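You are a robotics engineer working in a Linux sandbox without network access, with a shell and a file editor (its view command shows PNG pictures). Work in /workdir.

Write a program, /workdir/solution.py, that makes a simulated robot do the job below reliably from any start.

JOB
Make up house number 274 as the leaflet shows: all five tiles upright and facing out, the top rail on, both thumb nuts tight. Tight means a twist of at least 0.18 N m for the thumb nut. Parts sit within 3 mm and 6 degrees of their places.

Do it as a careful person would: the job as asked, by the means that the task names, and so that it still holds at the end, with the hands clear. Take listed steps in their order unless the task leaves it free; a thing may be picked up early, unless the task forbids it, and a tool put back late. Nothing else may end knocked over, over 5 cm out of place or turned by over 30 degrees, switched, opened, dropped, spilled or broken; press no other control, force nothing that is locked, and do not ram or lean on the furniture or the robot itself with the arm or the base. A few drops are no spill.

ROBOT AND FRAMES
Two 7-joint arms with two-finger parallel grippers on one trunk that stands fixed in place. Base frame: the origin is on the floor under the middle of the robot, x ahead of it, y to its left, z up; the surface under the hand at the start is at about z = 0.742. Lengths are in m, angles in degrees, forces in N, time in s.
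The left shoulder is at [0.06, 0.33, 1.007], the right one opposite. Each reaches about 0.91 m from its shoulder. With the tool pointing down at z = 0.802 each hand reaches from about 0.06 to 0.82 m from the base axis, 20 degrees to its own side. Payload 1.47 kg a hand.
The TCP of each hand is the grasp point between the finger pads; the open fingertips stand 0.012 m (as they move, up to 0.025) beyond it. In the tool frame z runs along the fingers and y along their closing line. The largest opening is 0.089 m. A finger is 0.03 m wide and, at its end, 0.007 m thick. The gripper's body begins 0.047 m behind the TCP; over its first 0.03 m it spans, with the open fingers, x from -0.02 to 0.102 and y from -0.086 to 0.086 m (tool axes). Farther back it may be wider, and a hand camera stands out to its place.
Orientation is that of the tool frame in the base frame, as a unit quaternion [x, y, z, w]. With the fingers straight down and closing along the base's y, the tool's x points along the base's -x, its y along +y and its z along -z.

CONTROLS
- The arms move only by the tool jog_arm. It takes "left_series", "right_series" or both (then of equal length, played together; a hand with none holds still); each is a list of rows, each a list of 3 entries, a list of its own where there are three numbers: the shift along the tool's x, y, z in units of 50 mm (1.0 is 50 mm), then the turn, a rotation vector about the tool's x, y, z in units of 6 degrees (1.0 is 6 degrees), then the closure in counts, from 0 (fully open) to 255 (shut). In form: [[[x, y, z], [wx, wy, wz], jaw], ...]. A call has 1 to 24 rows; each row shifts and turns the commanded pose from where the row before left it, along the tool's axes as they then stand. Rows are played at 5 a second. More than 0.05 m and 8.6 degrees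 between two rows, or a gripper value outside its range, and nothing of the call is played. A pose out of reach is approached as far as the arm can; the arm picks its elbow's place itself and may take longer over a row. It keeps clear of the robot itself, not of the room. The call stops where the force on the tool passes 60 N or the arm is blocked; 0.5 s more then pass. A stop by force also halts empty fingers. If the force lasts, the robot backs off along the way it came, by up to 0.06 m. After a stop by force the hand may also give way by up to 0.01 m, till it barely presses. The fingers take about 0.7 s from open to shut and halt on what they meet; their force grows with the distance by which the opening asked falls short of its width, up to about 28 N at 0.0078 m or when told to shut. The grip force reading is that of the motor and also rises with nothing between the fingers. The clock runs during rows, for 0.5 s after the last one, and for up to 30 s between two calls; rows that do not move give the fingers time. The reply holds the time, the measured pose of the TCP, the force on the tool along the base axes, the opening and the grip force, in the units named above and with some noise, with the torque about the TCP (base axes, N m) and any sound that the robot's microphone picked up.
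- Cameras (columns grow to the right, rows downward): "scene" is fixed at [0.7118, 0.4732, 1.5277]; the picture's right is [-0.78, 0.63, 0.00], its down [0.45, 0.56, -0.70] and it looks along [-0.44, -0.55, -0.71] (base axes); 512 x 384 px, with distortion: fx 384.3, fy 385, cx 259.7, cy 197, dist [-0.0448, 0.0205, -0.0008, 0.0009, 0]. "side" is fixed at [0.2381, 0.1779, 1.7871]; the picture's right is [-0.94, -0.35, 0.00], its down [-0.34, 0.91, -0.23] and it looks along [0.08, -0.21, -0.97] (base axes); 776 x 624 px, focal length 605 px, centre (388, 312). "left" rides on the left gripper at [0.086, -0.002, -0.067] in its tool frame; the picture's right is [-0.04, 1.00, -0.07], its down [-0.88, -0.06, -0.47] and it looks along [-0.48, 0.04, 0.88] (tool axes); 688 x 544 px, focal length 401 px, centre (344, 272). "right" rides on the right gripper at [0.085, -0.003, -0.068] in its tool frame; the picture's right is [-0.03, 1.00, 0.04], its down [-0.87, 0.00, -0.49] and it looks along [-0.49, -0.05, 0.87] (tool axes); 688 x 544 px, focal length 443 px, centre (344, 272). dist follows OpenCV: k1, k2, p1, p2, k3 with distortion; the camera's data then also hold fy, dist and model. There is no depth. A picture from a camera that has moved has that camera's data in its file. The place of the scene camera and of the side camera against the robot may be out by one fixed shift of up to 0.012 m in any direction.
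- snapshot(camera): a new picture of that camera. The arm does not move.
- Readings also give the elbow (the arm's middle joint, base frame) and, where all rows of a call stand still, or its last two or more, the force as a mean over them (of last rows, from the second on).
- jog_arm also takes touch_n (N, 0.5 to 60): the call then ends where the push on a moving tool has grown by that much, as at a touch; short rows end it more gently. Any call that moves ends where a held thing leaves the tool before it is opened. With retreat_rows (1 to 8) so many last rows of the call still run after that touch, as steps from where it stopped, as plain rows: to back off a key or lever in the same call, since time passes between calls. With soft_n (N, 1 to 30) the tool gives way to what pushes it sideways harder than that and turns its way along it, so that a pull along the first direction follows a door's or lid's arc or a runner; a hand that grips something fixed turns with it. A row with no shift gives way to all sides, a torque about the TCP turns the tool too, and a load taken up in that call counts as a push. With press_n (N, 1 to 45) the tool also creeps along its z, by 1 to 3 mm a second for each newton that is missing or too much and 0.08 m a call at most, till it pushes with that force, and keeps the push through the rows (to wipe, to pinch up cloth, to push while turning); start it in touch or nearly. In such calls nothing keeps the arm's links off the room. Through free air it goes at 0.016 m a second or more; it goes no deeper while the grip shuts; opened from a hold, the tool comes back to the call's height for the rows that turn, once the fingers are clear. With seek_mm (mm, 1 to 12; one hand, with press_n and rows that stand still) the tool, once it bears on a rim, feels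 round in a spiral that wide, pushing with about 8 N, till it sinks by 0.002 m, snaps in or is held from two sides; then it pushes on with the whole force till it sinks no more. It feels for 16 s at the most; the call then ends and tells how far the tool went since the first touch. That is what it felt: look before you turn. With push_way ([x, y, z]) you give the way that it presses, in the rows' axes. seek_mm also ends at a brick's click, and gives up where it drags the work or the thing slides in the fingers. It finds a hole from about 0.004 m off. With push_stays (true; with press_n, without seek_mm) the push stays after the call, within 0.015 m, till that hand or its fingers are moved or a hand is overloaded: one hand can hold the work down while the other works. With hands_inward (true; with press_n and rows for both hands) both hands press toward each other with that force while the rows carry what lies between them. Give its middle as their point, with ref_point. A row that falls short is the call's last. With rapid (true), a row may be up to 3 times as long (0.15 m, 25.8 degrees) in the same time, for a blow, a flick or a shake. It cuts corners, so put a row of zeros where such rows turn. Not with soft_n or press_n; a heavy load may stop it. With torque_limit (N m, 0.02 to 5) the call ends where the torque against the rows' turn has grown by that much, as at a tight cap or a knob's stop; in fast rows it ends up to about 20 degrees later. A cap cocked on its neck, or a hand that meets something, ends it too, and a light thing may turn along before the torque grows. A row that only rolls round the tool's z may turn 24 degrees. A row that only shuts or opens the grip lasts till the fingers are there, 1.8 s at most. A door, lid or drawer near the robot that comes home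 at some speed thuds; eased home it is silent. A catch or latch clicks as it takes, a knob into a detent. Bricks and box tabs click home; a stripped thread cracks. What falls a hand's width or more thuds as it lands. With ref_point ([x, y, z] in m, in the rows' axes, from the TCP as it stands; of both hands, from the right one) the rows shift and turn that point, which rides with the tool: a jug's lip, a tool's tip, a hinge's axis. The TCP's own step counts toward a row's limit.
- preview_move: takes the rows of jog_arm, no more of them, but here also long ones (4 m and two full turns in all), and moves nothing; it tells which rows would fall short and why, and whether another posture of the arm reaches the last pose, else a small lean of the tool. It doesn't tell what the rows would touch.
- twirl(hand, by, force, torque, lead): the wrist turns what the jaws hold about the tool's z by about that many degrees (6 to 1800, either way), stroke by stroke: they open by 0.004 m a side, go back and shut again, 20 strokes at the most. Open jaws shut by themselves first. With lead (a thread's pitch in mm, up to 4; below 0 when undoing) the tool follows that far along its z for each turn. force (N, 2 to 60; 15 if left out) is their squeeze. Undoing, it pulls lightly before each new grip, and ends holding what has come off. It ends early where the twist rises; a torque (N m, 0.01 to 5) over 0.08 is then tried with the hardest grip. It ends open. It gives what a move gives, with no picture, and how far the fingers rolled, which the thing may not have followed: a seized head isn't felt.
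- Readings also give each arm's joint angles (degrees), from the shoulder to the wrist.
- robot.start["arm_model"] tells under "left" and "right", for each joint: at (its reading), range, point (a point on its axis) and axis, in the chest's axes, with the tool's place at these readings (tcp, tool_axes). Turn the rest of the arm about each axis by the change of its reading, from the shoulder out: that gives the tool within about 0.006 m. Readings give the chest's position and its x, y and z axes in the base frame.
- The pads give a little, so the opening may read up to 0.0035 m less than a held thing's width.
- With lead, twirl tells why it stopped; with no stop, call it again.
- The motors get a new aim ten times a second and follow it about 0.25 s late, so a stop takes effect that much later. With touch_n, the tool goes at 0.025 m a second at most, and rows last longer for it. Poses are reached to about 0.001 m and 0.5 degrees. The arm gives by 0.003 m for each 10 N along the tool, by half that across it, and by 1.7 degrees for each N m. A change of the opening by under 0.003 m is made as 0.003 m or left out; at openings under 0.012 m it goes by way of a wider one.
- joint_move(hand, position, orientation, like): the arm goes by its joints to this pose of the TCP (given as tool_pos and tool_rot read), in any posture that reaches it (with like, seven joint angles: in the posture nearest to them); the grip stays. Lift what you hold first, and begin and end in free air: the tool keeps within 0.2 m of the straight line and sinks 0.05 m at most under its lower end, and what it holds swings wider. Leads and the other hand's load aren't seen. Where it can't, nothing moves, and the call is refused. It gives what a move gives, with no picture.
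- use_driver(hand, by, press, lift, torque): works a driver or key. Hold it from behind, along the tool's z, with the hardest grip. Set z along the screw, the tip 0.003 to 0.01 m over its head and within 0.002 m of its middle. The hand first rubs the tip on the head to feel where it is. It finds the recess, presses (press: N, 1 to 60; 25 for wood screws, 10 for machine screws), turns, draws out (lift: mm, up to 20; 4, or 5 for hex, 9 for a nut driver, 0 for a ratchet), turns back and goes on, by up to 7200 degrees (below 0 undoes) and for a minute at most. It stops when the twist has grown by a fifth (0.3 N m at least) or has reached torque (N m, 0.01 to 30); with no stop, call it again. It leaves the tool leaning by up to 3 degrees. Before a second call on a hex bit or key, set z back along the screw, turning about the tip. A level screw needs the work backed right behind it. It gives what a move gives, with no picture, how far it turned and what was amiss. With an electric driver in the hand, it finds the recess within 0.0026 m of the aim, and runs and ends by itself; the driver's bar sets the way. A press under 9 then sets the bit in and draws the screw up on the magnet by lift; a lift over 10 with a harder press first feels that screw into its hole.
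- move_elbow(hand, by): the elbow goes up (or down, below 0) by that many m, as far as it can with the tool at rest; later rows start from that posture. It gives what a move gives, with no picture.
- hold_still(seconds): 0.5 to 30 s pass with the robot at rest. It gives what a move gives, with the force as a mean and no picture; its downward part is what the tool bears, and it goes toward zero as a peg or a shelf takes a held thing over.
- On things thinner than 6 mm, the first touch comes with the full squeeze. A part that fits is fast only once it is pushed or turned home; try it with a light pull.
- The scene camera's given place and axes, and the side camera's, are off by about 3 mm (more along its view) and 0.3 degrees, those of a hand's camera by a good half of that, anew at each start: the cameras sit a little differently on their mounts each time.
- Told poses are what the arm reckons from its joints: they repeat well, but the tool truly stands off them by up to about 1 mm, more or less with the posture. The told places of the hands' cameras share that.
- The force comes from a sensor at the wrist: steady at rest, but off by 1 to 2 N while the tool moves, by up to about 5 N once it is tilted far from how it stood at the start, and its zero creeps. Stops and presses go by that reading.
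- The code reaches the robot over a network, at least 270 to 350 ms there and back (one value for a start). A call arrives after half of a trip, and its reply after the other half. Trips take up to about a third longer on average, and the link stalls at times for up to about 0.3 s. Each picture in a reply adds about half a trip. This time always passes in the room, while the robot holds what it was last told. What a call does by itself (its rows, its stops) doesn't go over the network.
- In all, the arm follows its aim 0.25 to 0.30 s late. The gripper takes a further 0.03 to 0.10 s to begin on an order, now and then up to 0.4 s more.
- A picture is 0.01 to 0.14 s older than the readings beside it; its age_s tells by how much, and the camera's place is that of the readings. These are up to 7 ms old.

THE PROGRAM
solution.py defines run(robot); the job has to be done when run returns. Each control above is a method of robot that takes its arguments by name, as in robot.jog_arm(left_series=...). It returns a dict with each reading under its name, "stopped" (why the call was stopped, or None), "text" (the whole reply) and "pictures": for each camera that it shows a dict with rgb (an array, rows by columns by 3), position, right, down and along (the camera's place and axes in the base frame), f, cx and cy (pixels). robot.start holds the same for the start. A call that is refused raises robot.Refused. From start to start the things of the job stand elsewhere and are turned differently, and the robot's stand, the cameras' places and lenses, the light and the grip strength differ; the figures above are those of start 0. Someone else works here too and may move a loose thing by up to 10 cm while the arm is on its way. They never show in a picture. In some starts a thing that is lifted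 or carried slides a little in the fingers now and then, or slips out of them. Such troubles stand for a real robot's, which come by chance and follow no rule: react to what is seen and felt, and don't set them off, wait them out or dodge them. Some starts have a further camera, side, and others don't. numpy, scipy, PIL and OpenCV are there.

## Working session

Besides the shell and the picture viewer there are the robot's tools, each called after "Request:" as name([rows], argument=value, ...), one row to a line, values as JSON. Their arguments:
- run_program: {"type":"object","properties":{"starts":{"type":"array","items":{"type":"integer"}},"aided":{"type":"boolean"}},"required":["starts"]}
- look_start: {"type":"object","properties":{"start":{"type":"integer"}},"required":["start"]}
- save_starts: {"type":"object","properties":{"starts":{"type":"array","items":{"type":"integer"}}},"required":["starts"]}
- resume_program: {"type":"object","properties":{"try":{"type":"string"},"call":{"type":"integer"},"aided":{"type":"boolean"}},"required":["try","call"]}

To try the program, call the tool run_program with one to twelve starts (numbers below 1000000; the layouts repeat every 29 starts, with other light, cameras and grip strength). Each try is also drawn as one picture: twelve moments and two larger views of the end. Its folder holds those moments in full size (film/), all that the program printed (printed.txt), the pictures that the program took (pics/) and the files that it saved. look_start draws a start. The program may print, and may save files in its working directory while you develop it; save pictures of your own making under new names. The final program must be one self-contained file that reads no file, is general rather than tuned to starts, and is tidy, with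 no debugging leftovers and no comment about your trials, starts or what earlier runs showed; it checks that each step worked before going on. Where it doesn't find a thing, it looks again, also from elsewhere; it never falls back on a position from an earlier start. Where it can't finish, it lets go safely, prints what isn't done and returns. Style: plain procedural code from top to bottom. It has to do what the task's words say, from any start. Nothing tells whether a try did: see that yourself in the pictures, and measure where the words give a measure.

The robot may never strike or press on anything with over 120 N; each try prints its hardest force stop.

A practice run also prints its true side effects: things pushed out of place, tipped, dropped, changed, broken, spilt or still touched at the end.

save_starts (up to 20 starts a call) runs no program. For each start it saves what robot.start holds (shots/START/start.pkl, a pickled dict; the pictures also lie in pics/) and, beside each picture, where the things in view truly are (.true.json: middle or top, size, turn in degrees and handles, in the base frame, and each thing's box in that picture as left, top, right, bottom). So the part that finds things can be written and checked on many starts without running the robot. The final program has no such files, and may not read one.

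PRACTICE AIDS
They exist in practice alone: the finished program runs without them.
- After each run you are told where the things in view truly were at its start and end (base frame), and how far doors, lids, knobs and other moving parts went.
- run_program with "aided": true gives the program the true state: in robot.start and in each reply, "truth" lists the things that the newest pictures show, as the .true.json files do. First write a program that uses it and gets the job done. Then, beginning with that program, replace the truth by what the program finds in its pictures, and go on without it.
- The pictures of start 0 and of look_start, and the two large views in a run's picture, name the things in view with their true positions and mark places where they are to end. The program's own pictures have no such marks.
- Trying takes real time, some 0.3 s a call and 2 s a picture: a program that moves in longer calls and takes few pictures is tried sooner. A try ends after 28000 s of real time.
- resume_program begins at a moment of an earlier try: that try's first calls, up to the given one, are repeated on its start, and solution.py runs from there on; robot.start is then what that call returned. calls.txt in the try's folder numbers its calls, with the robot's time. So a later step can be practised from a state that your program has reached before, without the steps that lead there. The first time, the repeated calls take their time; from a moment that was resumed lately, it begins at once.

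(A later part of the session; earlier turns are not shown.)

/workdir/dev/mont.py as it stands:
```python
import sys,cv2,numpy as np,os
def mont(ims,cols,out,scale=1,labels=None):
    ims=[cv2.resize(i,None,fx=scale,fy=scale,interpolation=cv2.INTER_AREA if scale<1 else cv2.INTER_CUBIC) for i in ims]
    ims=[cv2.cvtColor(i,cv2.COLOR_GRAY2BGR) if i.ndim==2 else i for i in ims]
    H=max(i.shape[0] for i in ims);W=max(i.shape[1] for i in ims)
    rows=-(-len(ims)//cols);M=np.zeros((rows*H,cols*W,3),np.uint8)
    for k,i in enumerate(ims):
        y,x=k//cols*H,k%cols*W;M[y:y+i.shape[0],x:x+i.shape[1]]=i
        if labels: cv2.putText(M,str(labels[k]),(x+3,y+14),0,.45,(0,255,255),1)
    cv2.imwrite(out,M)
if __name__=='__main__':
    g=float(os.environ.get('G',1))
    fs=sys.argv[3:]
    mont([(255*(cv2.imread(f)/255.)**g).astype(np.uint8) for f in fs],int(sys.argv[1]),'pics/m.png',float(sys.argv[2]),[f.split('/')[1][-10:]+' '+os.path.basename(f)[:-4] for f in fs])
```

```bash
cd /workdir; head -48 runs/006_start0/printed.txt
```

```text
go right [ 0.5  -0.25  1.05] err [0.4 0.3 0.2] [ 0.11 -0.11 -0.23] [61.6, -9.7, -47.4, 110.2, -7.3, 76.4, 16.5] [0.0871, -0.361, 1.3019] [0.2, 0.0, -0.1] 5.4
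step [0, 0, 0] [0, 0, 0] 1 {}
   [ 0.3 -0.3  0.1] [0.11 0.11 0.  ] [61.6, -9.7, -47.4, 110.2, -7.3, 76.4, 16.3]
   [ 0.3 -0.3  0. ] [0.11 0.11 0.  ] [61.6, -9.7, -47.4, 110.2, -7.3, 76.4, 16.3]
step [0.2, 0, 0] [0, 0, 0] 1 {}
   [ 0.3 -0.3  0. ] [0.11 0.11 0.  ] [61.6, -9.7, -47.4, 110.2, -7.3, 76.4, 16.3]
   [ 0.3 -0.3  0. ] [0.11 0.11 0.  ] [61.6, -9.7, -47.4, 110.2, -7.3, 76.4, 16.3]
   [ 0.3 -0.3  0. ] [0.11 0.11 0.  ] [61.6, -9.7, -47.4, 110.2, -7.3, 76.4, 16.3]
   [0.7 0.4 0. ] [0.11 0.11 0.  ] [61.6, -9.5, -47.5, 110.1, -7.1, 76.4, 16.1]
   [ 1.  -0.1 -0.1] [0.11 0.11 0.  ] [61.6, -9.4, -47.5, 110.0, -7.0, 76.4, 16.1]
   [ 1.4 -0.6 -0.3] [0.11 0.11 0.  ] [61.6, -9.3, -47.5, 109.9, -7.0, 76.4, 16.1]
   [ 1.4 -0.6 -0.3] [0.11 0.11 0.  ] [61.6, -9.3, -47.5, 109.9, -7.0, 76.4, 16.1]
   [ 1.4 -0.6 -0.3] [0.11 0.11 0.  ] [61.6, -9.3, -47.5, 109.9, -7.0, 76.4, 16.1]
   [ 1.4 -0.6 -0.3] [0.11 0.11 0.  ] [61.6, -9.3, -47.5, 109.9, -7.0, 76.4, 16.1]
   [2.3 0.2 0.1] [0.11 0.11 0.  ] [61.6, -9.1, -47.7, 109.8, -6.8, 76.4, 15.9]
step [-0.2, 0, 0] [0, 0, 0] 1 {}
   [ 2.3 -0.1  0.2] [0.11 0.11 0.  ] [61.6, -9.1, -47.6, 109.8, -6.9, 76.3, 15.9]
   [ 2.3 -0.1  0.1] [0.11 0.11 0.  ] [61.6, -9.1, -47.6, 109.8, -6.9, 76.3, 15.9]
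   [ 1.4 -1.   0.1] [0.11 0.11 0.  ] [61.6, -9.3, -47.5, 110.0, -7.0, 76.3, 16.1]
   [ 1.5 -1.   0.1] [0.11 0.11 0.  ] [61.6, -9.3, -47.5, 109.9, -7.0, 76.4, 16.1]
   [ 1.5 -1.   0.1] [0.11 0.11 0.  ] [61.6, -9.3, -47.5, 109.9, -7.0, 76.3, 16.1]
   [0.7 0.  0.1] [0.11 0.11 0.  ] [61.5, -9.6, -47.4, 110.1, -7.2, 76.4, 16.2]
   [0.7 0.  0.2] [0.11 0.11 0.  ] [61.6, -9.5, -47.4, 110.1, -7.1, 76.4, 16.2]
   [0.7 0.  0.1] [0.11 0.11 0.  ] [61.6, -9.5, -47.4, 110.1, -7.1, 76.4, 16.2]
   [0.6 0.  0.1] [0.11 0.11 0.  ] [61.6, -9.5, -47.4, 110.1, -7.1, 76.4, 16.2]
   [ 0.  -0.6  0. ] [0.11 0.11 0.  ] [64.4, -10.2, -49.8, 110.2, -7.9, 76.5, 16.9]
step [0, 0.3, 0] [0, 0, 0] 1 {}
   [ 0.  -0.7  0. ] [0.11 0.11 0.  ] [64.4, -10.2, -49.8, 110.2, -7.9, 76.5, 16.9]
   [0.1 1.  0.1] [0.11 0.11 0.  ] [64.3, -10.3, -49.8, 110.2, -8.0, 76.5, 16.8]
   [0.1 0.9 0.1] [0.11 0.11 0.  ] [64.3, -10.3, -49.8, 110.2, -8.0, 76.5, 16.8]
   [0.1 0.9 0.1] [0.11 0.11 0.  ] [64.3, -10.3, -49.8, 110.2, -8.0, 76.5, 16.8]
   [0.1 0.9 0.1] [0.11 0.11 0.  ] [64.3, -10.3, -49.8, 110.2, -8.0, 76.5, 16.8]
   [0.1 0.9 0.1] [0.11 0.11 0.  ] [64.3, -10.3, -49.8, 110.2, -8.0, 76.5, 16.8]
   [-0.4  1.5  0.2] [0.11 0.11 0.  ] [64.2, -10.5, -49.7, 110.4, -8.2, 76.5, 16.9]
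   [0.4 2.2 0. ] [0.11 0.11 0.  ] [64.2, -10.3, -49.9, 110.2, -8.0, 76.5, 16.7]
step [0, -0.7, 0] [0, 0, 0] 1 {}
   [0.2 0.8 0.1] [0.11 0.11 0.  ] [64.3, -10.3, -49.8, 110.2, -8.0, 76.5, 16.8]
   [0.3 1.  0.1] [0.11 0.11 0.  ] [64.3, -10.3, -49.8, 110.2, -8.0, 76.5, 16.8]
   [ 0.1 -0.7  0.1] [0.11 0.11 0.  ] [64.3, -10.2, -49.6, 110.2, -7.9, 76.5, 16.9]
   [ 0.1 -0.5  0.1] [0.11 0.11 0.  ] [64.3, -10.2, -49.7, 110.2, -7.9, 76.5, 16.9]
   [ 0.6 -1.1  0.2] [0.11 0.11 0.  ] [64.3, -10.0, -49.7, 110.0, -7.8, 76.4, 16.9]
   [-0.2 -2.1  0.1] [0.11 0.11 0.  ] [64.3, -10.2, -49.5, 110.2, -7.9, 76.4, 17.0]
step [0, 0, 0] [0, 0, 0.15] 1 {}
   [-0.1 -2.   0. ] [0.11 0.11 0.  ] [64.3, -10.2, -49.6, 110.2, -7.9, 76.5, 17.0]
   [-0.1 -2.   0. ] [0.11 0.11 0.  ] [64.3, -10.2, -49.6, 110.2, -7.9, 76.5, 17.0]
   [-0.1 -2.   0. ] [0.11 0.11 0.46] [64.2, -10.1, -49.5, 110.2, -7.8, 76.4, 17.5]
   [-0.1 -2.   0. ] [0.11 0.11 0.46] [64.3, -10.1, -49.5, 110.2, -7.8, 76.5, 17.5]
   [-0.1 -2.   0. ] [0.11 0.11 0.46] [64.3, -10.1, -49.5, 110.2, -7.8, 76.4, 17.5]
```

```bash
cd /workdir
cat > parts/00_head.py <<'E'
"""Makes up house number 274: five tiles into the frame, the top rail on, two thumb nuts tight."""
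import itertools

import cv2
import numpy as np
from scipy.spatial.transform import Rotation

HANDS = ("left", "right")
X, Y, Z = np.eye(3)
DOWN = np.diag([1.0, -1.0, -1.0])
OPEN = 0.0889
MM = 0.001

# The link to the robot, its newest readings and what is known about its arms and cameras.
rig = {}
# What has been found on the table.
world = {}


E
cat > parts/10_geom.py <<'E'
# ---------------------------------------------------------------- geometry

def turn(vector):
    return Rotation.from_rotvec(vector).as_matrix()


def turn_about(axis, degrees):
    return turn(np.radians(degrees) * np.asarray(axis, float))


def rotvec(rotation):
    return Rotation.from_matrix(rotation).as_rotvec()


def pose(position=(0, 0, 0), rotation=np.eye(3)):
    matrix = np.eye(4)
    matrix[:3, :3] = rotation
    matrix[:3, 3] = position
    return matrix


def inverse(matrix):
    return pose(-matrix[:3, :3].T @ matrix[:3, 3], matrix[:3, :3].T)


def apply(matrix, points):
    return np.asarray(points) @ matrix[:3, :3].T + matrix[:3, 3]


def shifted(matrix, shift):
    return pose(shift) @ matrix


def norm(vectors):
    return np.linalg.norm(vectors, axis=-1)


def unit(vectors):
    return vectors / np.maximum(norm(vectors), 1e-12)[..., None]


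def heading(vector):
    return np.degrees(np.arctan2(vector[1], vector[0]))


def wrapped(degrees, period=360):
    return (degrees + period / 2) % period - period / 2


def angle_between(a, b):
    return np.degrees(np.arctan2(norm(np.cross(a, b)), np.dot(a, b)))


def gap(a, b):
    """Distance and angle between two poses."""
    return norm(a[:3, 3] - b[:3, 3]), np.degrees(norm(rotvec(a[:3, :3].T @ b[:3, :3])))


def pointing(yaw, lean=0.0, way=0.0):
    """Fingers down, the camera toward yaw, and the fingertips leaning toward the heading way."""
    return turn_about(turn_about(Z, way) @ -Y, lean) @ turn_about(Z, yaw) @ DOWN


E
cat > parts/20_arm.py <<'E'
# ---------------------------------------------------------------- arms

def set_up(robot):
    start = robot.start
    rig.clear()
    world.clear()
    rig.update(robot=robot, readings=start)
    for hand in HANDS:
        model = start["arm_model"][hand]
        points = np.array(model["point"]) + start["chest position"]
        rig[hand] = {
            "shoulder": points[1],
            "upper": norm(points[3] - points[1]),
            "fore": norm(points[5] - points[3]),
            "offset": norm(points[6] - points[5]),
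            "length": norm(np.subtract(model["tcp"], model["point"][6])),
            "mount": inverse(tool(hand)) @ camera_pose(start["pictures"][hand]),
            "trim": np.eye(4),
            "opening": OPEN,
        }


def call(control, **arguments):
    reply = getattr(rig["robot"], control)(**arguments)
    if "time_s" in reply:
        rig["readings"] = reply
    return reply


def reading(hand, name):
    return np.array(rig["readings"][f"{hand}_{name}"])


def tool(hand):
    return pose(reading(hand, "tool_pos"), Rotation.from_quat(reading(hand, "tool_rot")).as_matrix())


def other(hand):
    return HANDS[1 - HANDS.index(hand)]


def rows_through(start, poses, openings):
    rows = []
    for target, opening in zip(poses, np.broadcast_to(openings, len(poses))):
        step = inverse(start) @ target
        closure = int(np.clip(round(255 * (1 - opening / OPEN)), 0, 255))
        rows.append([(step[:3, 3] / 0.05).tolist(), (np.degrees(rotvec(step[:3, :3])) / 6).tolist(), closure])
        start = target
    return rows


def follow(hand, poses, **options):
    """Leads the tool through the poses; returns why it was stopped, or None."""
    rows = rows_through(tool(hand), poses, rig[hand]["opening"])
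    for first in range(0, len(rows), 24):
        reply = call("jog_arm", **{f"{hand}_series": rows[first:first + 24]}, **options)
        if reply["stopped"]:
            return reply["stopped"]
    return None


def lean_and_yaw(hand, target, roll=0.0):
    """Splits an orientation; the yaw is counted so that the last joint stays within half a turn of roll."""
    lean = unit(np.cross(-Z, target[:3, 2])) * np.radians(angle_between(-Z, target[:3, 2]))
    middle = heading(target[:3, 3] - 0.2 * target[:3, 2] - rig[hand]["shoulder"]) + roll
    return lean, middle + wrapped(heading(turn(-lean) @ target[:3, 0]) - middle)


def wrist_roll(hand):
    return reading(hand, "joint angles")[6] * (1 if hand == "left" else -1)


def path(hand, targets, stride=0.045):
    """Poses from the tool's present one through the targets, never across the last joint's stop."""
    start = tool(hand)
    lean, yaw = lean_and_yaw(hand, start, wrist_roll(hand))
    poses = []
    for target in targets:
        end_lean, end_yaw = lean_and_yaw(hand, target)
        shift = target[:3, 3] - start[:3, 3]
        count = int(max(norm(shift) / stride, np.hypot(np.degrees(norm(end_lean - lean)), end_yaw - yaw) / 6.5)) + 1
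        for t in np.arange(1, count + 1) / count:
            rotation = turn(lean + t * (end_lean - lean)) @ pointing(yaw + t * (end_yaw - yaw))
            poses.append(pose(start[:3, 3] + t * shift, rotation))
        start, lean, yaw = target, end_lean, end_yaw
    return poses


E
cat > dev/build.sh <<'E'
#!/bin/bash
cd /workdir; cat parts/*.py $@ > solution.py
E
cat > dev/x_survey.py <<'E'
def camera_pose(p):
    return pose(p["position"], Rotation.from_matrix(np.column_stack([p["right"],p["down"],p["along"]])).as_matrix())
def run(robot):
    set_up(robot)
    def go(h,T):
        print(follow(h,path(h,[T])),np.round(gap(T,tool(h)),3),reading(h,'joint angles'))
    def cam(h,x,y,lean,way=0):
        R=pointing(way,lean,way);go(h,pose(np.array([x,y,1.22])-R@rig[h]['mount'][:3,3],R));robot.snapshot(camera=h)
    go('left',pose([.3,.42,1.12],tool('left')[:3,:3]))
    go('right',pose(np.r_[tool('right')[:2,3],1.13],tool('right')[:3,:3]))
    for a in ((.5,-.25,12),(.71,-.18,29),(.66,-.48,29),(.5,-.6,12)): cam('right',*a)
    for a in ((.5,0,12),(.70,.03,29),(.70,.28,29),(.5,.28,12)): cam('left',*a)
E
bash dev/build.sh dev/x_survey.py
```

```text
(no output)
```

Request:
run_program(starts=[0,2,5,8,11,12,13,14,15,16,19,21], aided=true)

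```text
start 0: the program ran to its end; ended at 49 s after 22 calls; force stops 0; side effects: none; picture: runs/007_start0/film.png
truly, at the start (base frame, m): sprig tile middle [0.323, -0.02, 0.792], turned -84.0 degrees; number two tile middle [0.306, 0.133, 0.792], turned -84.0 degrees; number seven tile middle [0.299, -0.246, 0.792], turned 81.0 degrees; number four tile middle [0.287, -0.322, 0.792], turned -100.0 degrees; sprig tile middle [0.298, 0.21, 0.792], turned -83.0 degrees; top rail middle [0.384, -0.19, 0.762], turned -103.0 degrees; thumb nut middle [0.374, 0.215, 0.749], turned -17.0 degrees; thumb nut middle [0.494, -0.412, 0.749], turned 149.0 degrees; sign frame middle [0.501, -0.138, 0.814], turned -93.0 degrees; number one tile middle [0.312, -0.17, 0.792], turned -99.0 degrees; number nine tile middle [0.314, 0.056, 0.792], turned -84.0 degrees; leaflet middle [0.745, -0.172, 0.879], turned -98.0 degrees; slotted holder middle [0.293, -0.284, 0.753], turned -99.0 degrees; slotted holder middle [0.31, 0.095, 0.753], turned -84.0 degrees; number five tile middle [0.274, -0.398, 0.792], turned -99.0 degrees
truly, at the end (base frame, m): sprig tile middle [0.323, -0.02, 0.792], turned -84.0 degrees; number two tile middle [0.306, 0.133, 0.792], turned -84.0 degrees; number seven tile middle [0.299, -0.246, 0.792], turned 81.0 degrees; number four tile middle [0.287, -0.322, 0.792], turned -100.0 degrees; sprig tile middle [0.298, 0.21, 0.792], turned -83.0 degrees; top rail middle [0.384, -0.19, 0.762], turned -103.0 degrees; thumb nut middle [0.374, 0.215, 0.749], turned -17.0 degrees; thumb nut middle [0.494, -0.412, 0.749], turned 149.0 degrees; star piece middle [0.343, -0.694, 0.748], turned -77.0 degrees; edge piece middle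 [0.537, -0.716, 0.749], turned 58.0 degrees; number nine tile middle [0.314, 0.056, 0.792], turned -84.0 degrees; number five tile middle [0.274, -0.398, 0.792], turned -99.0 degrees; slotted holder middle [0.31, 0.095, 0.753], turned -84.0 degrees
None [0.003 0.198] [-32.8 -42.1   7.1 126.3   5.   95.4 153.2]
None [0.001 0.115] [ 100.1  -23.2  -63.9   97.2  -20.6   93.1 -143. ]
None [0.001 0.132] [ 47.8 -31.1 -23.9 117.8 -17.5  80.3  27.2]
None [0.001 0.331] [ 44.9   9.4 -31.9  92.6  -2.4  51.5  15.5]
None [0.002 0.491] [ 27.6  -2.6 -44.6 104.6   8.5  49.3 -21.3]
None [0.002 0.242] [ 17.4 -16.6 -47.8 102.6  -6.5  78.4 -29.7]
None [0.001 0.132] [14.7 -2.7 30.  94.1 -7.1 79.8 45.5]
None [0.001 0.571] [ 13.4  21.1  23.4  75.4 -26.8  62.9  41.6]
None [0.001 0.336] [ -8.7   1.9  14.7 100.6  -4.4  48.4   7.8]
None [0.001 0.463] [ -6.4 -29.7  10.8 119.4   4.8  77.4   3. ]

start 2: the program ran to its end; ended at 61 s after 24 calls; force stops 0; side effects: none; picture: runs/007_start2/film.png
truly, at the start (base frame, m): sprig tile middle [0.515, -0.2, 0.788], turned -69.0 degrees; number two tile middle [0.468, -0.073, 0.788], turned -69.0 degrees; number seven tile middle [0.639, -0.328, 0.788], turned 141.0 degrees; number four tile middle [0.444, -0.01, 0.788], turned 111.0 degrees; sprig tile middle [0.691, -0.371, 0.788], turned 141.0 degrees; top rail middle [0.611, -0.051, 0.761], turned 130.0 degrees; thumb nut middle [0.438, 0.063, 0.75], turned -86.0 degrees; thumb nut middle [0.762, -0.302, 0.75], turned -70.0 degrees; number one tile middle [0.587, -0.285, 0.788], turned -39.0 degrees; slotted holder middle [0.665, -0.349, 0.754], turned -39.0 degrees; number nine tile middle [0.492, -0.136, 0.788], turned -69.0 degrees; slotted holder middle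 [0.48, -0.105, 0.754], turned -69.0 degrees; number five tile middle [0.743, -0.414, 0.788], turned -39.0 degrees; sign frame middle [0.727, -0.106, 0.807], turned -51.0 degrees
truly, at the end (base frame, m): sprig tile middle [0.515, -0.2, 0.788], turned -69.0 degrees; number two tile middle [0.468, -0.073, 0.788], turned -69.0 degrees; number seven tile middle [0.639, -0.328, 0.788], turned 141.0 degrees; number four tile middle [0.444, -0.01, 0.788], turned 111.0 degrees; sprig tile middle [0.691, -0.371, 0.788], turned 141.0 degrees; top rail middle [0.611, -0.051, 0.761], turned 130.0 degrees; thumb nut middle [0.438, 0.063, 0.75], turned -86.0 degrees; thumb nut middle [0.762, -0.302, 0.75], turned -70.0 degrees
None [0.002 0.162] [-55.  -45.7  19.4 126.4  13.9  97.5 140.7]
None [0.001 0.198] [-12.7  -8.1   8.1  98.7   1.2  89.3 175.2]
None [0.   0.06] [ 15.5 -27.3  -1.6 118.   -3.7  77.6  14.4]
None [0.001 0.29 ] [ 15.    8.1   1.   92.2 -10.1  52.3  20.1]
None [0.002 0.178] [ -2.7  -1.  -14.9 103.4  10.7  50.1 -22.6]
None [0.001 0.477] [-11.9 -11.5 -24.8 102.9   2.7  77.7 -37. ]
None [0.001 0.169] [-8.2 -2.4 52.4 92.9 -6.6 80.2 45.1]
None [0.001 0.364] [ -0.8  26.2  45.6  72.8 -39.3  67.6  46.8]
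None [0.003 0.392] [-34.6   3.5  41.6  99.4  -6.7  49.4   9.3]
None [0.001 0.368] [-33.5 -34.2  28.9 117.9  17.7  80.7  -8.5]

start 5: the program ran to its end; ended at 51 s after 22 calls; force stops 0; side effects: none; picture: runs/007_start5/film.png
truly, at the start (base frame, m): sprig tile middle [0.348, -0.111, 0.797], turned 96.0 degrees; number two tile middle [0.359, -0.541, 0.797], turned -87.0 degrees; number seven tile middle [0.364, -0.258, 0.797], turned -85.0 degrees; number four tile middle [0.34, -0.037, 0.797], turned 96.0 degrees; sprig tile middle [0.362, -0.615, 0.797], turned 93.0 degrees; top rail middle [0.458, -0.407, 0.767], turned -106.0 degrees; thumb nut middle [0.542, -0.068, 0.755], turned -8.0 degrees; thumb nut middle [0.461, -0.744, 0.755], turned 77.0 degrees; number one tile middle [0.356, -0.467, 0.797], turned -87.0 degrees; number nine tile middle [0.356, -0.185, 0.797], turned -84.0 degrees; slotted holder middle [0.352, -0.148, 0.759], turned -84.0 degrees; sign frame middle [0.553, -0.357, 0.817], turned -88.0 degrees; slotted holder middle [0.361, -0.578, 0.759], turned -87.0 degrees; number five tile middle [0.366, -0.689, 0.797], turned -87.0 degrees; leaflet middle [0.81, -0.362, 0.89], turned -85.0 degrees
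truly, at the end (base frame, m): sprig tile middle [0.348, -0.111, 0.797], turned 96.0 degrees; number two tile middle [0.359, -0.541, 0.797], turned -87.0 degrees; number seven tile middle [0.364, -0.258, 0.797], turned -85.0 degrees; number four tile middle [0.34, -0.037, 0.797], turned 96.0 degrees; sprig tile middle [0.362, -0.615, 0.797], turned 93.0 degrees; top rail middle [0.458, -0.407, 0.767], turned -106.0 degrees; thumb nut middle [0.542, -0.068, 0.755], turned -8.0 degrees; thumb nut middle [0.461, -0.744, 0.755], turned 77.0 degrees; number five tile middle [0.366, -0.689, 0.797], turned -87.0 degrees; number one tile middle [0.356, -0.467, 0.797], turned -87.0 degrees; slotted holder middle [0.361, -0.578, 0.759], turned -87.0 degrees; sign frame middle [0.553, -0.357, 0.817], turned -88.0 degrees
truly, parts that move: door turns from 0 (shut) to 100 (open) degrees: 0 at the start, 0 to 0 on the way, 0 at the end
None [0.003 0.397] [-44.6 -43.2  13.9 126.8   9.5  95.9 146.8]
None [0.001 0.115] [-71.4 -19.9  39.8 104.7  12.6  90.8 147. ]
None [0.001 0.124] [-20.5 -32.8  24.1 119.8  12.7  78.7   0.3]
None [0.    0.416] [-21.    8.9  40.5  94.7 -18.2  52.1  25.8]
None [0.003 0.259] [-37.9  -2.5  19.8 106.2  12.5  49.1 -24.1]
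None [0.002 0.576] [-51.3 -12.4   8.9 105.7  10.6  77.5 -44.1]
None [0.001 0.208] [ 4.2 -4.6 39.1 95.5 -5.6 79.3 44. ]
None [0.002 0.136] [  5.9  21.   32.2  77.  -30.6  62.8  42.9]
None [0.001 0.136] [-18.2   1.8  23.6 100.8  -4.5  48.5   7.2]
None [0.002 0.368] [-17.8 -30.6  17.8 119.    9.8  78.4  -2.5]

start 8: the program ran to its end; ended at 50 s after 22 calls; force stops 0; side effects: none; picture: runs/007_start8/film.png
truly, at the start (base frame, m): sprig tile middle [0.34, 0.124, 0.792], turned 84.0 degrees; number two tile middle [0.347, 0.198, 0.792], turned 84.0 degrees; number seven tile middle [0.343, -0.206, 0.792], turned 97.0 degrees; number four tile middle [0.352, -0.28, 0.792], turned -82.0 degrees; sprig tile middle [0.325, -0.024, 0.792], turned -95.0 degrees; top rail middle [0.437, -0.173, 0.762], turned -90.0 degrees; thumb nut middle [0.468, 0.184, 0.75], turned 11.0 degrees; thumb nut middle [0.503, -0.41, 0.75], turned -163.0 degrees; number one tile middle [0.334, -0.132, 0.792], turned -83.0 degrees; sign frame middle [0.543, -0.132, 0.812], turned -90.0 degrees; number five tile middle [0.36, -0.354, 0.792], turned -83.0 degrees; slotted holder middle [0.347, -0.243, 0.754], turned -83.0 degrees; number nine tile middle [0.333, 0.05, 0.792], turned -96.0 degrees; slotted holder middle [0.336, 0.087, 0.754], turned -96.0 degrees; leaflet middle [0.766, -0.007, 0.881], turned -103.0 degrees
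truly, at the end (base frame, m): sprig tile middle [0.34, 0.124, 0.792], turned 84.0 degrees; number two tile middle [0.347, 0.198, 0.792], turned 84.0 degrees; number seven tile middle [0.343, -0.206, 0.792], turned 97.0 degrees; number four tile middle [0.352, -0.28, 0.792], turned -82.0 degrees; sprig tile middle [0.325, -0.024, 0.792], turned -95.0 degrees; top rail middle [0.437, -0.173, 0.762], turned -90.0 degrees; thumb nut middle [0.468, 0.184, 0.75], turned 11.0 degrees; thumb nut middle [0.503, -0.41, 0.75], turned -163.0 degrees; star piece middle [0.458, -0.645, 0.749], turned -105.0 degrees; edge piece middle [0.523, -0.709, 0.749], turned 69.0 degrees; edge piece middle [0.401, -0.762, 0.749], turned -138.0 degrees; corner piece middle [0.303, -0.727, 0.75], turned -109.0 degrees; number five tile middle [0.36, -0.354, 0.792], turned -83.0 degrees; number nine tile middle [0.333, 0.05, 0.792], turned -96.0 degrees; slotted holder middle [0.336, 0.087, 0.754], turned -96.0 degrees
None [0.003 0.256] [-50.  -44.4  16.6 126.   11.8  97.2 143.4]
None [0.001 0.115] [  65.9  -22.7  -35.   107.7  -12.8   91.1 -147.3]
None [0.001 0.175] [ 26.2 -29.5  -8.7 120.   -8.1  77.8  19.2]
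None [0.001 0.331] [24.7  7.1 -9.  94.6 -8.5 51.  19.7]
None [0.002 0.373] [  7.7  -3.2 -25.  106.8   9.4  48.5 -22.3]
None [0.002 0.418] [  3.1 -15.3 -36.8 105.   -2.5  77.4 -32.8]
None [0.004 0.575] [-1.1 -5.9 43.6 96.8 -4.4 78.9 43.5]
None [0.002 0.346] [  1.9  20.7  37.2  79.1 -31.9  62.1  44.3]
None [0.001 0.505] [-22.8   0.5  28.  103.1  -4.1  47.4   7.4]
None [0.001 0.237] [-22.7 -33.3  20.9 120.2  12.1  79.3  -4.8]

start 11: the program ran to its end; ended at 48 s after 22 calls; force stops 0; side effects: none; picture: runs/007_start11/film.png
truly, at the start (base frame, m): sprig tile middle [0.323, 0.02, 0.787], turned 91.0 degrees; number two tile middle [0.32, 0.23, 0.787], turned 91.0 degrees; number seven tile middle [0.278, -0.244, 0.787], turned 90.0 degrees; number four tile middle [0.279, -0.174, 0.787], turned 89.0 degrees; sprig tile middle [0.321, 0.16, 0.787], turned 91.0 degrees; top rail middle [0.383, -0.121, 0.76], turned 81.0 degrees; thumb nut middle [0.445, 0.225, 0.748], turned -28.0 degrees; thumb nut middle [0.423, -0.191, 0.748], turned 173.0 degrees; sign frame middle [0.513, -0.069, 0.807], turned -94.0 degrees; number nine tile middle [0.322, 0.09, 0.787], turned -89.0 degrees; number one tile middle [0.279, -0.103, 0.787], turned -90.0 degrees; slotted holder middle [0.322, 0.125, 0.752], turned -89.0 degrees; slotted holder middle [0.278, -0.209, 0.752], turned -90.0 degrees; number five tile middle [0.278, -0.314, 0.787], turned -90.0 degrees; leaflet middle [0.753, -0.157, 0.871], turned -93.0 degrees
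truly, at the end (base frame, m): sprig tile middle [0.323, 0.02, 0.787], turned 91.0 degrees; number two tile middle [0.32, 0.23, 0.787], turned 91.0 degrees; number seven tile middle [0.278, -0.244, 0.787], turned 90.0 degrees; number four tile middle [0.279, -0.174, 0.787], turned 89.0 degrees; sprig tile middle [0.321, 0.16, 0.787], turned 91.0 degrees; top rail middle [0.383, -0.121, 0.76], turned 81.0 degrees; thumb nut middle [0.445, 0.225, 0.748], turned -28.0 degrees; thumb nut middle [0.423, -0.191, 0.748], turned 173.0 degrees; star piece middle [0.44, -0.587, 0.748], turned -73.0 degrees; edge piece middle [0.517, -0.604, 0.748], turned 106.0 degrees; edge piece middle [0.338, -0.681, 0.748], turned -66.0 degrees; number nine tile middle [0.322, 0.09, 0.787], turned -89.0 degrees; cross piece middle [0.501, -0.739, 0.748], turned -61.0 degrees; star piece middle [0.416, -0.764, 0.748], turned -109.0 degrees; slotted holder middle [0.322, 0.125, 0.752], turned -89.0 degrees; corner piece middle [0.232, -0.639, 0.747], turned -168.0 degrees
None [0.003 0.281] [-62.6 -47.6  22.9 125.5  17.1  99.2 136.2]
None [0. 0.] [  44.2   -7.4  -14.9   98.    -1.9   89.2 -150.5]
None [0.    0.129] [ 15.1 -28.2  -0.3 119.3  -3.4  77.3  15.4]
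None [0.001 0.259] [ 14.4   7.6   2.4  93.5 -10.6  51.5  21. ]
None [0.001 0.121] [ -2.8  -2.4 -14.3 105.6  10.2  49.3 -21.9]
None [0.003 0.264] [-11.7 -13.1 -24.1 105.2   1.8  77.2 -35.6]
None [0.002 0.39 ] [-17.8  -8.4  58.1  97.1  -0.6  78.5  40.5]
None [0.001 0.217] [ -8.4  24.9  52.6  78.7 -41.1  65.2  48.4]
None [0.002 0.241] [-44.4   1.4  49.9 102.4  -4.6  47.8   7.4]
None [0.   0.33] [-40.  -38.1  31.3 120.1  21.4  81.5 -13.1]

start 12: the program ran to its end; ended at 46 s after 22 calls; force stops 0; side effects: none; picture: runs/007_start12/film.png
truly, at the start (base frame, m): sprig tile middle [0.381, 0.027, 0.792], turned -47.0 degrees; number two tile middle [0.429, -0.027, 0.792], turned -47.0 degrees; number seven tile middle [0.527, -0.133, 0.792], turned 134.0 degrees; number four tile middle [0.658, -0.33, 0.792], turned -54.0 degrees; sprig tile middle [0.616, -0.271, 0.792], turned 126.0 degrees; top rail middle [0.622, -0.037, 0.764], turned -52.0 degrees; thumb nut middle [0.419, -0.135, 0.752], turned -67.0 degrees; thumb nut middle [0.86, -0.346, 0.752], turned 100.0 degrees; number one tile middle [0.573, -0.213, 0.792], turned -54.0 degrees; slotted holder middle [0.637, -0.301, 0.756], turned -54.0 degrees; number nine tile middle [0.478, -0.08, 0.792], turned -47.0 degrees; number five tile middle [0.701, -0.388, 0.792], turned -54.0 degrees; slotted holder middle [0.454, -0.053, 0.756], turned -47.0 degrees
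truly, at the end (base frame, m): sprig tile middle [0.381, 0.027, 0.792], turned -47.0 degrees; number two tile middle [0.429, -0.027, 0.792], turned -47.0 degrees; number seven tile middle [0.527, -0.133, 0.792], turned 134.0 degrees; number four tile middle [0.658, -0.33, 0.792], turned -54.0 degrees; sprig tile middle [0.616, -0.271, 0.792], turned 126.0 degrees; top rail middle [0.622, -0.037, 0.764], turned -52.0 degrees; thumb nut middle [0.419, -0.135, 0.752], turned -67.0 degrees; thumb nut middle [0.86, -0.346, 0.752], turned 100.0 degrees
truly, parts that move: door lever turns from 0 (shut) to 40 (open) degrees: -0 at the start, -0 to -0 on the way, -0 at the end
None [0.001 0.38 ] [-48.5 -44.4  15.8 126.5  11.3  96.5 144.3]
None [0. 0.] [  81.2  -39.8  -52.1  105.6  -30.9   99.8 -149.3]
None [0.    0.129] [ 38.9 -28.5 -17.5 116.9 -13.   79.3  23.8]
None [0.001 0.536] [ 36.1   9.4 -21.6  91.   -4.8  52.6  17.4]
None [0.001 0.413] [ 18.5  -2.3 -35.2 103.9   9.2  50.1 -21.2]
None [0.001 0.553] [ 14.6 -17.1 -44.6 103.4  -6.4  78.  -29. ]
None [0.002 0.635] [ 0.1 -2.6 44.1 93.  -6.5 80.8 45.1]
None [0.001 0.452] [  3.9  22.3  36.4  75.9 -33.   63.9  44.8]
None [0.001 0.364] [-22.2   1.8  28.4 100.1  -4.7  49.6   7.7]
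None [0.001 0.129] [-21.9 -31.7  21.4 118.6  11.7  79.1  -3.2]

start 13: the program ran to its end; ended at 48 s after 22 calls; force stops 0; side effects: none; picture: runs/007_start13/film.png
truly, at the start (base frame, m): sprig tile middle [0.345, 0.225, 0.783], turned 143.0 degrees; number two tile middle [0.517, 0.098, 0.783], turned 143.0 degrees; number seven tile middle [0.402, 0.183, 0.783], turned -37.0 degrees; number four tile middle [0.655, -0.066, 0.783], turned -47.0 degrees; sprig tile middle [0.704, -0.118, 0.783], turned 133.0 degrees; top rail middle [0.697, 0.015, 0.755], turned 123.0 degrees; thumb nut middle [0.68, 0.127, 0.743], turned 80.0 degrees; thumb nut middle [0.778, 0.027, 0.743], turned -157.0 degrees; number nine tile middle [0.459, 0.14, 0.783], turned -37.0 degrees; leaflet middle [0.806, 0.346, 0.879], turned -34.0 degrees; slotted holder middle [0.431, 0.162, 0.747], turned -37.0 degrees; sign frame middle [0.709, 0.179, 0.803], turned -44.0 degrees
truly, at the end (base frame, m): sprig tile middle [0.345, 0.225, 0.783], turned 143.0 degrees; number two tile middle [0.517, 0.098, 0.783], turned 143.0 degrees; number seven tile middle [0.402, 0.183, 0.783], turned -37.0 degrees; number four tile middle [0.655, -0.066, 0.783], turned -47.0 degrees; sprig tile middle [0.704, -0.118, 0.783], turned 133.0 degrees; top rail middle [0.697, 0.015, 0.755], turned 123.0 degrees; thumb nut middle [0.68, 0.127, 0.743], turned 80.0 degrees; thumb nut middle [0.778, 0.027, 0.743], turned -157.0 degrees; number nine tile middle [0.459, 0.14, 0.783], turned -37.0 degrees; slotted holder middle [0.431, 0.162, 0.747], turned -37.0 degrees
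None [0.001 0.229] [-12.9 -42.   -4.4 127.   -3.2  94.5 164.1]
None [0.001 0.162] [-44.8 -14.2  11.4 104.7   2.8  89.2 146.3]
None [0.001 0.331] [  0.5 -28.4   9.8 118.    2.5  78.3   9.6]
None [0.002 0.496] [  1.1   7.2  16.3  93.5 -12.2  52.1  21.8]
None [0.002 0.39 ] [-15.7  -2.3  -1.9 104.8  10.9  49.9 -22.9]
None [0.    0.402] [-24.4 -11.5 -13.8 103.2   5.   78.4 -38.5]
None [0.002 0.35 ] [35.2 -2.9 10.8 95.1 -7.9 79.3 46.9]
None [0.002 0.542] [ 28.   19.5   4.5  77.4 -19.3  59.8  38.4]
None [0.001 0.259] [  9.7   1.6  -3.7 101.8  -3.4  47.9   7.4]
None [0.001 0.576] [ 14.7 -30.2  -3.4 121.2  -4.3  76.7  11.9]

start 14: the program ran to its end; ended at 50 s after 22 calls; force stops 0; side effects: none; picture: runs/007_start14/film.png
truly, at the start (base frame, m): sprig tile middle [0.292, -0.204, 0.775], turned 88.0 degrees; number two tile middle [0.288, -0.339, 0.775], turned 88.0 degrees; number seven tile middle [0.277, -0.539, 0.775], turned 79.0 degrees; number four tile middle [0.264, -0.606, 0.775], turned 79.0 degrees; sprig tile middle [0.294, -0.136, 0.775], turned 88.0 degrees; top rail middle [0.439, -0.347, 0.748], turned -104.0 degrees; thumb nut middle [0.348, -0.378, 0.737], turned -177.0 degrees; thumb nut middle [0.56, -0.599, 0.737], turned -179.0 degrees; sign frame middle [0.504, -0.408, 0.793], turned -95.0 degrees; number one tile middle [0.289, -0.473, 0.775], turned -101.0 degrees; slotted holder middle [0.27, -0.573, 0.741], turned -101.0 degrees; number nine tile middle [0.29, -0.271, 0.775], turned -92.0 degrees; leaflet middle [0.673, -0.287, 0.864], turned -95.0 degrees; number five tile middle [0.251, -0.672, 0.775], turned -101.0 degrees; slotted holder middle [0.291, -0.238, 0.741], turned -92.0 degrees
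truly, at the end (base frame, m): sprig tile middle [0.292, -0.204, 0.775], turned 88.0 degrees; number two tile middle [0.288, -0.339, 0.775], turned 88.0 degrees; number seven tile middle [0.277, -0.539, 0.775], turned 79.0 degrees; number four tile middle [0.264, -0.606, 0.775], turned 79.0 degrees; sprig tile middle [0.294, -0.136, 0.775], turned 88.0 degrees; top rail middle [0.439, -0.347, 0.748], turned -104.0 degrees; thumb nut middle [0.348, -0.378, 0.737], turned -177.0 degrees; thumb nut middle [0.56, -0.599, 0.737], turned -179.0 degrees; number one tile middle [0.289, -0.473, 0.775], turned -101.0 degrees; number five tile middle [0.251, -0.672, 0.775], turned -101.0 degrees; sign frame middle [0.504, -0.408, 0.793], turned -95.0 degrees; slotted holder middle [0.27, -0.573, 0.741], turned -101.0 degrees
truly, parts that move: door turns from 0 (shut) to 100 (open) degrees: 0 at the start, 0 to 0 on the way, 0 at the end
None [0.    0.198] [-36.7 -42.5   9.4 126.7   6.4  95.1 150.9]
None [0.001 0.115] [-71.6 -17.3  41.4 102.8  11.3  90.4 148.6]
None [0.001 0.261] [-2.280e+01 -3.130e+01  2.610e+01  1.177e+02  1.300e+01  7.890e+01
  1.000e-01]
None [0.001 0.415] [-21.4  10.9  42.1  91.9 -19.8  53.3  26.7]
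None [0.002 0.188] [-40.5  -1.5  23.  103.8  11.4  50.2 -22.6]
None [0.002 0.174] [-53.6 -11.   12.3 103.6  10.6  78.  -42.7]
None [0.    0.439] [12.3 -2.2 32.8 93.6 -7.1 80.1 46. ]
None [0.001 0.149] [ 12.1  21.8  25.9  74.8 -28.5  63.1  42.5]
None [0.001 0.486] [-11.1   2.   17.5 100.5  -4.7  48.5   8.1]
None [0.001 0.463] [ -8.3 -29.9  12.9 119.4   5.7  77.5   3.2]

start 15: the program ran to its end; ended at 48 s after 22 calls; force stops 0; side effects: none; picture: runs/007_start15/film.png
truly, at the start (base frame, m): sprig tile middle [0.412, 0.038, 0.778], turned 143.0 degrees; number two tile middle [0.524, -0.045, 0.778], turned 143.0 degrees; number seven tile middle [0.696, -0.2, 0.778], turned 138.0 degrees; number four tile middle [0.356, 0.08, 0.778], turned 143.0 degrees; sprig tile middle [0.644, -0.153, 0.778], turned 138.0 degrees; top rail middle [0.604, 0.066, 0.75], turned -52.0 degrees; thumb nut middle [0.473, 0.162, 0.739], turned 28.0 degrees; thumb nut middle [0.875, -0.092, 0.739], turned 160.0 degrees; number nine tile middle [0.468, -0.003, 0.778], turned -37.0 degrees; slotted holder middle [0.44, 0.017, 0.742], turned -37.0 degrees; number one tile middle [0.593, -0.106, 0.778], turned -42.0 degrees; sign frame middle [0.704, 0.071, 0.797], turned -45.0 degrees; slotted holder middle [0.67, -0.177, 0.742], turned -42.0 degrees; number five tile middle [0.747, -0.247, 0.778], turned -42.0 degrees
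truly, at the end (base frame, m): sprig tile middle [0.412, 0.038, 0.778], turned 143.0 degrees; number two tile middle [0.524, -0.045, 0.778], turned 143.0 degrees; number seven tile middle [0.696, -0.2, 0.778], turned 138.0 degrees; number four tile middle [0.356, 0.08, 0.778], turned 143.0 degrees; sprig tile middle [0.644, -0.153, 0.778], turned 138.0 degrees; top rail middle [0.604, 0.066, 0.75], turned -52.0 degrees; thumb nut middle [0.473, 0.162, 0.739], turned 28.0 degrees; thumb nut middle [0.875, -0.092, 0.739], turned 160.0 degrees
None [0.   0.38] [-28.5 -41.8   4.6 126.9   3.3  94.7 155.2]
None [0.001 0.   ] [  65.1  -28.7  -34.6  111.2  -15.9   92.8 -147. ]
None [0.001 0.18 ] [ 25.2 -27.4  -8.2 117.6  -7.5  78.3  18.3]
None [0.002 0.294] [23.7  7.9 -8.3 92.4 -8.  51.8 19.2]
None [0.002 0.232] [  6.3  -1.7 -23.5 103.6   9.6  50.5 -21.7]
None [0.001 0.402] [  1.5 -13.6 -35.6 103.   -0.9  77.7 -33.9]
None [0.002 0.6  ] [19.9 -3.  25.3 94.7 -7.5 80.1 46.3]
None [0.001 0.326] [ 16.6  19.4  18.7  77.7 -24.4  60.8  40.5]
None [0.001 0.266] [ -3.7   0.9   9.5 101.7  -3.7  48.5   7.6]
None [0.001 0.261] [ -1.6 -30.    7.5 119.8   2.5  78.    5. ]

start 16: the program ran to its end; ended at 50 s after 22 calls; force stops 0; side effects: none; picture: runs/007_start16/film.png
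truly, at the start (base frame, m): sprig tile middle [0.378, 0.132, 0.791], turned -92.0 degrees; number two tile middle [0.382, -0.312, 0.791], turned 96.0 degrees; number seven tile middle [0.376, -0.242, 0.791], turned 96.0 degrees; number four tile middle [0.376, 0.062, 0.791], turned -92.0 degrees; sprig tile middle [0.371, -0.079, 0.791], turned 87.0 degrees; top rail middle [0.496, -0.005, 0.763], turned 83.0 degrees; thumb nut middle [0.521, 0.253, 0.751], turned -121.0 degrees; thumb nut middle [0.588, -0.338, 0.751], turned 6.0 degrees; number one tile middle [0.369, -0.172, 0.791], turned -84.0 degrees; number nine tile middle [0.373, -0.009, 0.791], turned -92.0 degrees; sign frame middle [0.602, -0.087, 0.81], turned -88.0 degrees; slotted holder middle [0.379, -0.277, 0.755], turned -84.0 degrees; slotted holder middle [0.374, 0.027, 0.755], turned -92.0 degrees; number five tile middle [0.389, -0.382, 0.791], turned -84.0 degrees
truly, at the end (base frame, m): sprig tile middle [0.378, 0.132, 0.791], turned -92.0 degrees; number two tile middle [0.382, -0.312, 0.791], turned 96.0 degrees; number seven tile middle [0.376, -0.242, 0.791], turned 96.0 degrees; number four tile middle [0.376, 0.062, 0.791], turned -92.0 degrees; sprig tile middle [0.371, -0.079, 0.791], turned 87.0 degrees; top rail middle [0.496, -0.005, 0.763], turned 83.0 degrees; thumb nut middle [0.521, 0.253, 0.751], turned -121.0 degrees; thumb nut middle [0.588, -0.338, 0.751], turned 6.0 degrees; star piece middle [0.482, -0.624, 0.751], turned -58.0 degrees; corner piece middle [0.439, -0.707, 0.751], turned -132.0 degrees; number five tile middle [0.389, -0.382, 0.791], turned -84.0 degrees; edge piece middle [0.637, -0.59, 0.751], turned 38.0 degrees; edge piece middle [0.463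, -0.811, 0.751], turned -86.0 degrees
None [0.001 0.229] [-43.3 -43.4  12.9 126.5   9.   95.9 147.1]
None [0.    0.162] [  65.   -12.3  -33.7  100.7   -6.8   89.5 -148.1]
None [0.001 0.365] [ 30.  -28.2 -11.4 117.7  -9.8  78.9  20.5]
None [0.002 0.392] [ 28.1   7.6 -13.1  92.9  -6.9  51.8  18.6]
None [0.002 0.266] [ 10.9  -2.2 -27.8 104.2   9.1  50.1 -21.3]
None [0.001 0.386] [  6.7 -14.8 -39.7 103.2  -2.7  78.  -32.5]
None [0.002 0.591] [ 5.  -2.1 39.2 92.6 -7.1 80.8 45.2]
None [0.001 0.121] [  7.2  22.5  31.9  74.5 -30.9  64.   43. ]
None [0.001 0.259] [-17.9   2.4  23.9  99.4  -4.7  49.6   7.8]
None [0.001 0.263] [-18.2 -30.3  18.9 118.1   9.7  78.6  -1.5]

start 19: the program ran to its end; ended at 52 s after 22 calls; force stops 0; side effects: none; picture: runs/007_start19/film.png
truly, at the start (base frame, m): sprig tile middle [0.573, -0.141, 0.779], turned 95.0 degrees; number two tile middle [0.618, 0.225, 0.779], turned -98.0 degrees; number seven tile middle [0.598, 0.087, 0.779], turned -97.0 degrees; number four tile middle [0.627, 0.294, 0.779], turned 82.0 degrees; sprig tile middle [0.579, -0.21, 0.779], turned 96.0 degrees; top rail middle [0.677, 0.001, 0.751], turned -101.0 degrees; thumb nut middle [0.753, 0.171, 0.74], turned -6.0 degrees; thumb nut middle [0.701, -0.185, 0.74], turned 57.0 degrees; number five tile middle [0.586, -0.28, 0.779], turned -84.0 degrees; slotted holder middle [0.576, -0.176, 0.743], turned -84.0 degrees; number one tile middle [0.566, -0.072, 0.779], turned -84.0 degrees; star piece middle [0.612, -0.485, 0.74], turned -63.0 degrees; corner piece middle [0.496, -0.562, 0.739], turned -67.0 degrees; number nine tile middle [0.608, 0.156, 0.779], turned -98.0 degrees; edge piece middle [0.613, -0.61, 0.74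], turned -115.0 degrees; slotted holder middle [0.613, 0.191, 0.743], turned -98.0 degrees
truly, at the end (base frame, m): sprig tile middle [0.573, -0.141, 0.779], turned 95.0 degrees; number two tile middle [0.618, 0.225, 0.779], turned -98.0 degrees; number seven tile middle [0.598, 0.087, 0.779], turned -97.0 degrees; number four tile middle [0.627, 0.294, 0.779], turned 82.0 degrees; sprig tile middle [0.579, -0.21, 0.779], turned 96.0 degrees; top rail middle [0.677, 0.001, 0.751], turned -101.0 degrees; thumb nut middle [0.753, 0.171, 0.74], turned -6.0 degrees; thumb nut middle [0.701, -0.185, 0.74], turned 57.0 degrees; corner piece middle [0.496, -0.562, 0.739], turned -67.0 degrees; number nine tile middle [0.608, 0.156, 0.779], turned -98.0 degrees; edge piece middle [0.613, -0.61, 0.74], turned -115.0 degrees; slotted holder middle [0.613, 0.191, 0.743], turned -98.0 degrees
None [0.003 0.413] [-59.2 -47.   21.3 126.7  15.9  97.8 138.4]
None [0.001 0.198] [ 105.7  -25.9  -77.4   90.2  -25.3   95.2 -152.8]
None [0.002 0.264] [ 47.5 -30.6 -23.2 117.3 -17.3  80.8  27.5]
None [0.002 0.312] [ 44.6   8.7 -31.   92.6  -3.1  52.   16.4]
None [0.001 0.245] [ 27.8  -3.  -44.2 104.6   7.9  49.8 -20.6]
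None [0.001 0.237] [ 17.1 -18.1 -46.9 103.3  -7.5  78.5 -28.7]
None [0.001 0.331] [-12.2  -6.9  53.9  95.7  -2.6  79.6  42.1]
None [0.001 0.37 ] [ -6.   23.8  49.3  77.9 -38.8  65.2  47.6]
None [0.003 0.403] [-38.6   2.   44.5 101.1  -5.3  48.9   7.6]
None [0.    0.402] [-35.3 -35.9  28.5 119.1  18.8  81.3 -10.9]

start 21: the program ran to its end; ended at 49 s after 22 calls; force stops 0; side effects: none; picture: runs/007_start21/film.png
truly, at the start (base frame, m): sprig tile middle [0.428, 0.072, 0.787], turned 144.0 degrees; number two tile middle [0.728, -0.225, 0.787], turned -39.0 degrees; number seven tile middle [0.368, 0.116, 0.787], turned 145.0 degrees; number four tile middle [0.671, -0.178, 0.787], turned 140.0 degrees; sprig tile middle [0.547, -0.016, 0.787], turned 145.0 degrees; top rail middle [0.58, 0.09, 0.758], turned -36.0 degrees; thumb nut middle [0.567, 0.398, 0.746], turned 50.0 degrees; thumb nut middle [0.751, -0.056, 0.746], turned -120.0 degrees; number nine tile middle [0.487, 0.028, 0.787], turned -36.0 degrees; slotted holder middle [0.458, 0.05, 0.75], turned -36.0 degrees; number one tile middle [0.613, -0.132, 0.787], turned -39.0 degrees
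truly, at the end (base frame, m): sprig tile middle [0.428, 0.072, 0.787], turned 144.0 degrees; number two tile middle [0.728, -0.225, 0.787], turned -39.0 degrees; number seven tile middle [0.368, 0.116, 0.787], turned 145.0 degrees; number four tile middle [0.671, -0.178, 0.787], turned 140.0 degrees; sprig tile middle [0.547, -0.016, 0.787], turned 145.0 degrees; top rail middle [0.58, 0.09, 0.758], turned -36.0 degrees; thumb nut middle [0.567, 0.398, 0.746], turned 50.0 degrees; thumb nut middle [0.751, -0.056, 0.746], turned -120.0 degrees; number nine tile middle [0.487, 0.028, 0.787], turned -36.0 degrees
None [0.001 0.362] [-45.6 -43.8  14.6 126.7   9.9  95.9 146.2]
None [0.    0.115] [ 135.5  -28.1  -70.7   93.6  -26.5   95.6 -115.6]
None [0.001 0.173] [ 65.5 -35.1 -34.  115.9 -25.7  84.2  35.2]
None [0.001 0.29 ] [ 67.3  14.5 -58.   91.5   7.3  52.5  10.2]
None [0.003 0.178] [ 63.7  -7.2 -76.9 103.2   0.2  50.2 -15. ]
None [0.002 0.349] [ 39.3 -28.  -59.6 101.7 -19.8  81.6 -18.6]
None [0.001 0.404] [ 3.4 -5.1 39.7 95.4 -4.9 79.9 43.4]
None [0.002 0.166] [  5.   20.3  33.   77.8 -30.2  62.6  43.1]
None [0.001 0.397] [-18.6   0.7  23.6 101.8  -3.3  48.3   6.3]
None [0.001 0.173] [-18.2 -31.7  18.1 119.2   9.8  79.   -2.5]
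```

```bash
cd /workdir; python3 dev/mont.py 4 0.7 $(ls runs/007_start14/pics/*.png | grep -v 000_) $(ls runs/007_start13/pics/*.png | grep -v 000_ | sed -n '1,2p;5,6p')
```

```text
(no output)
```

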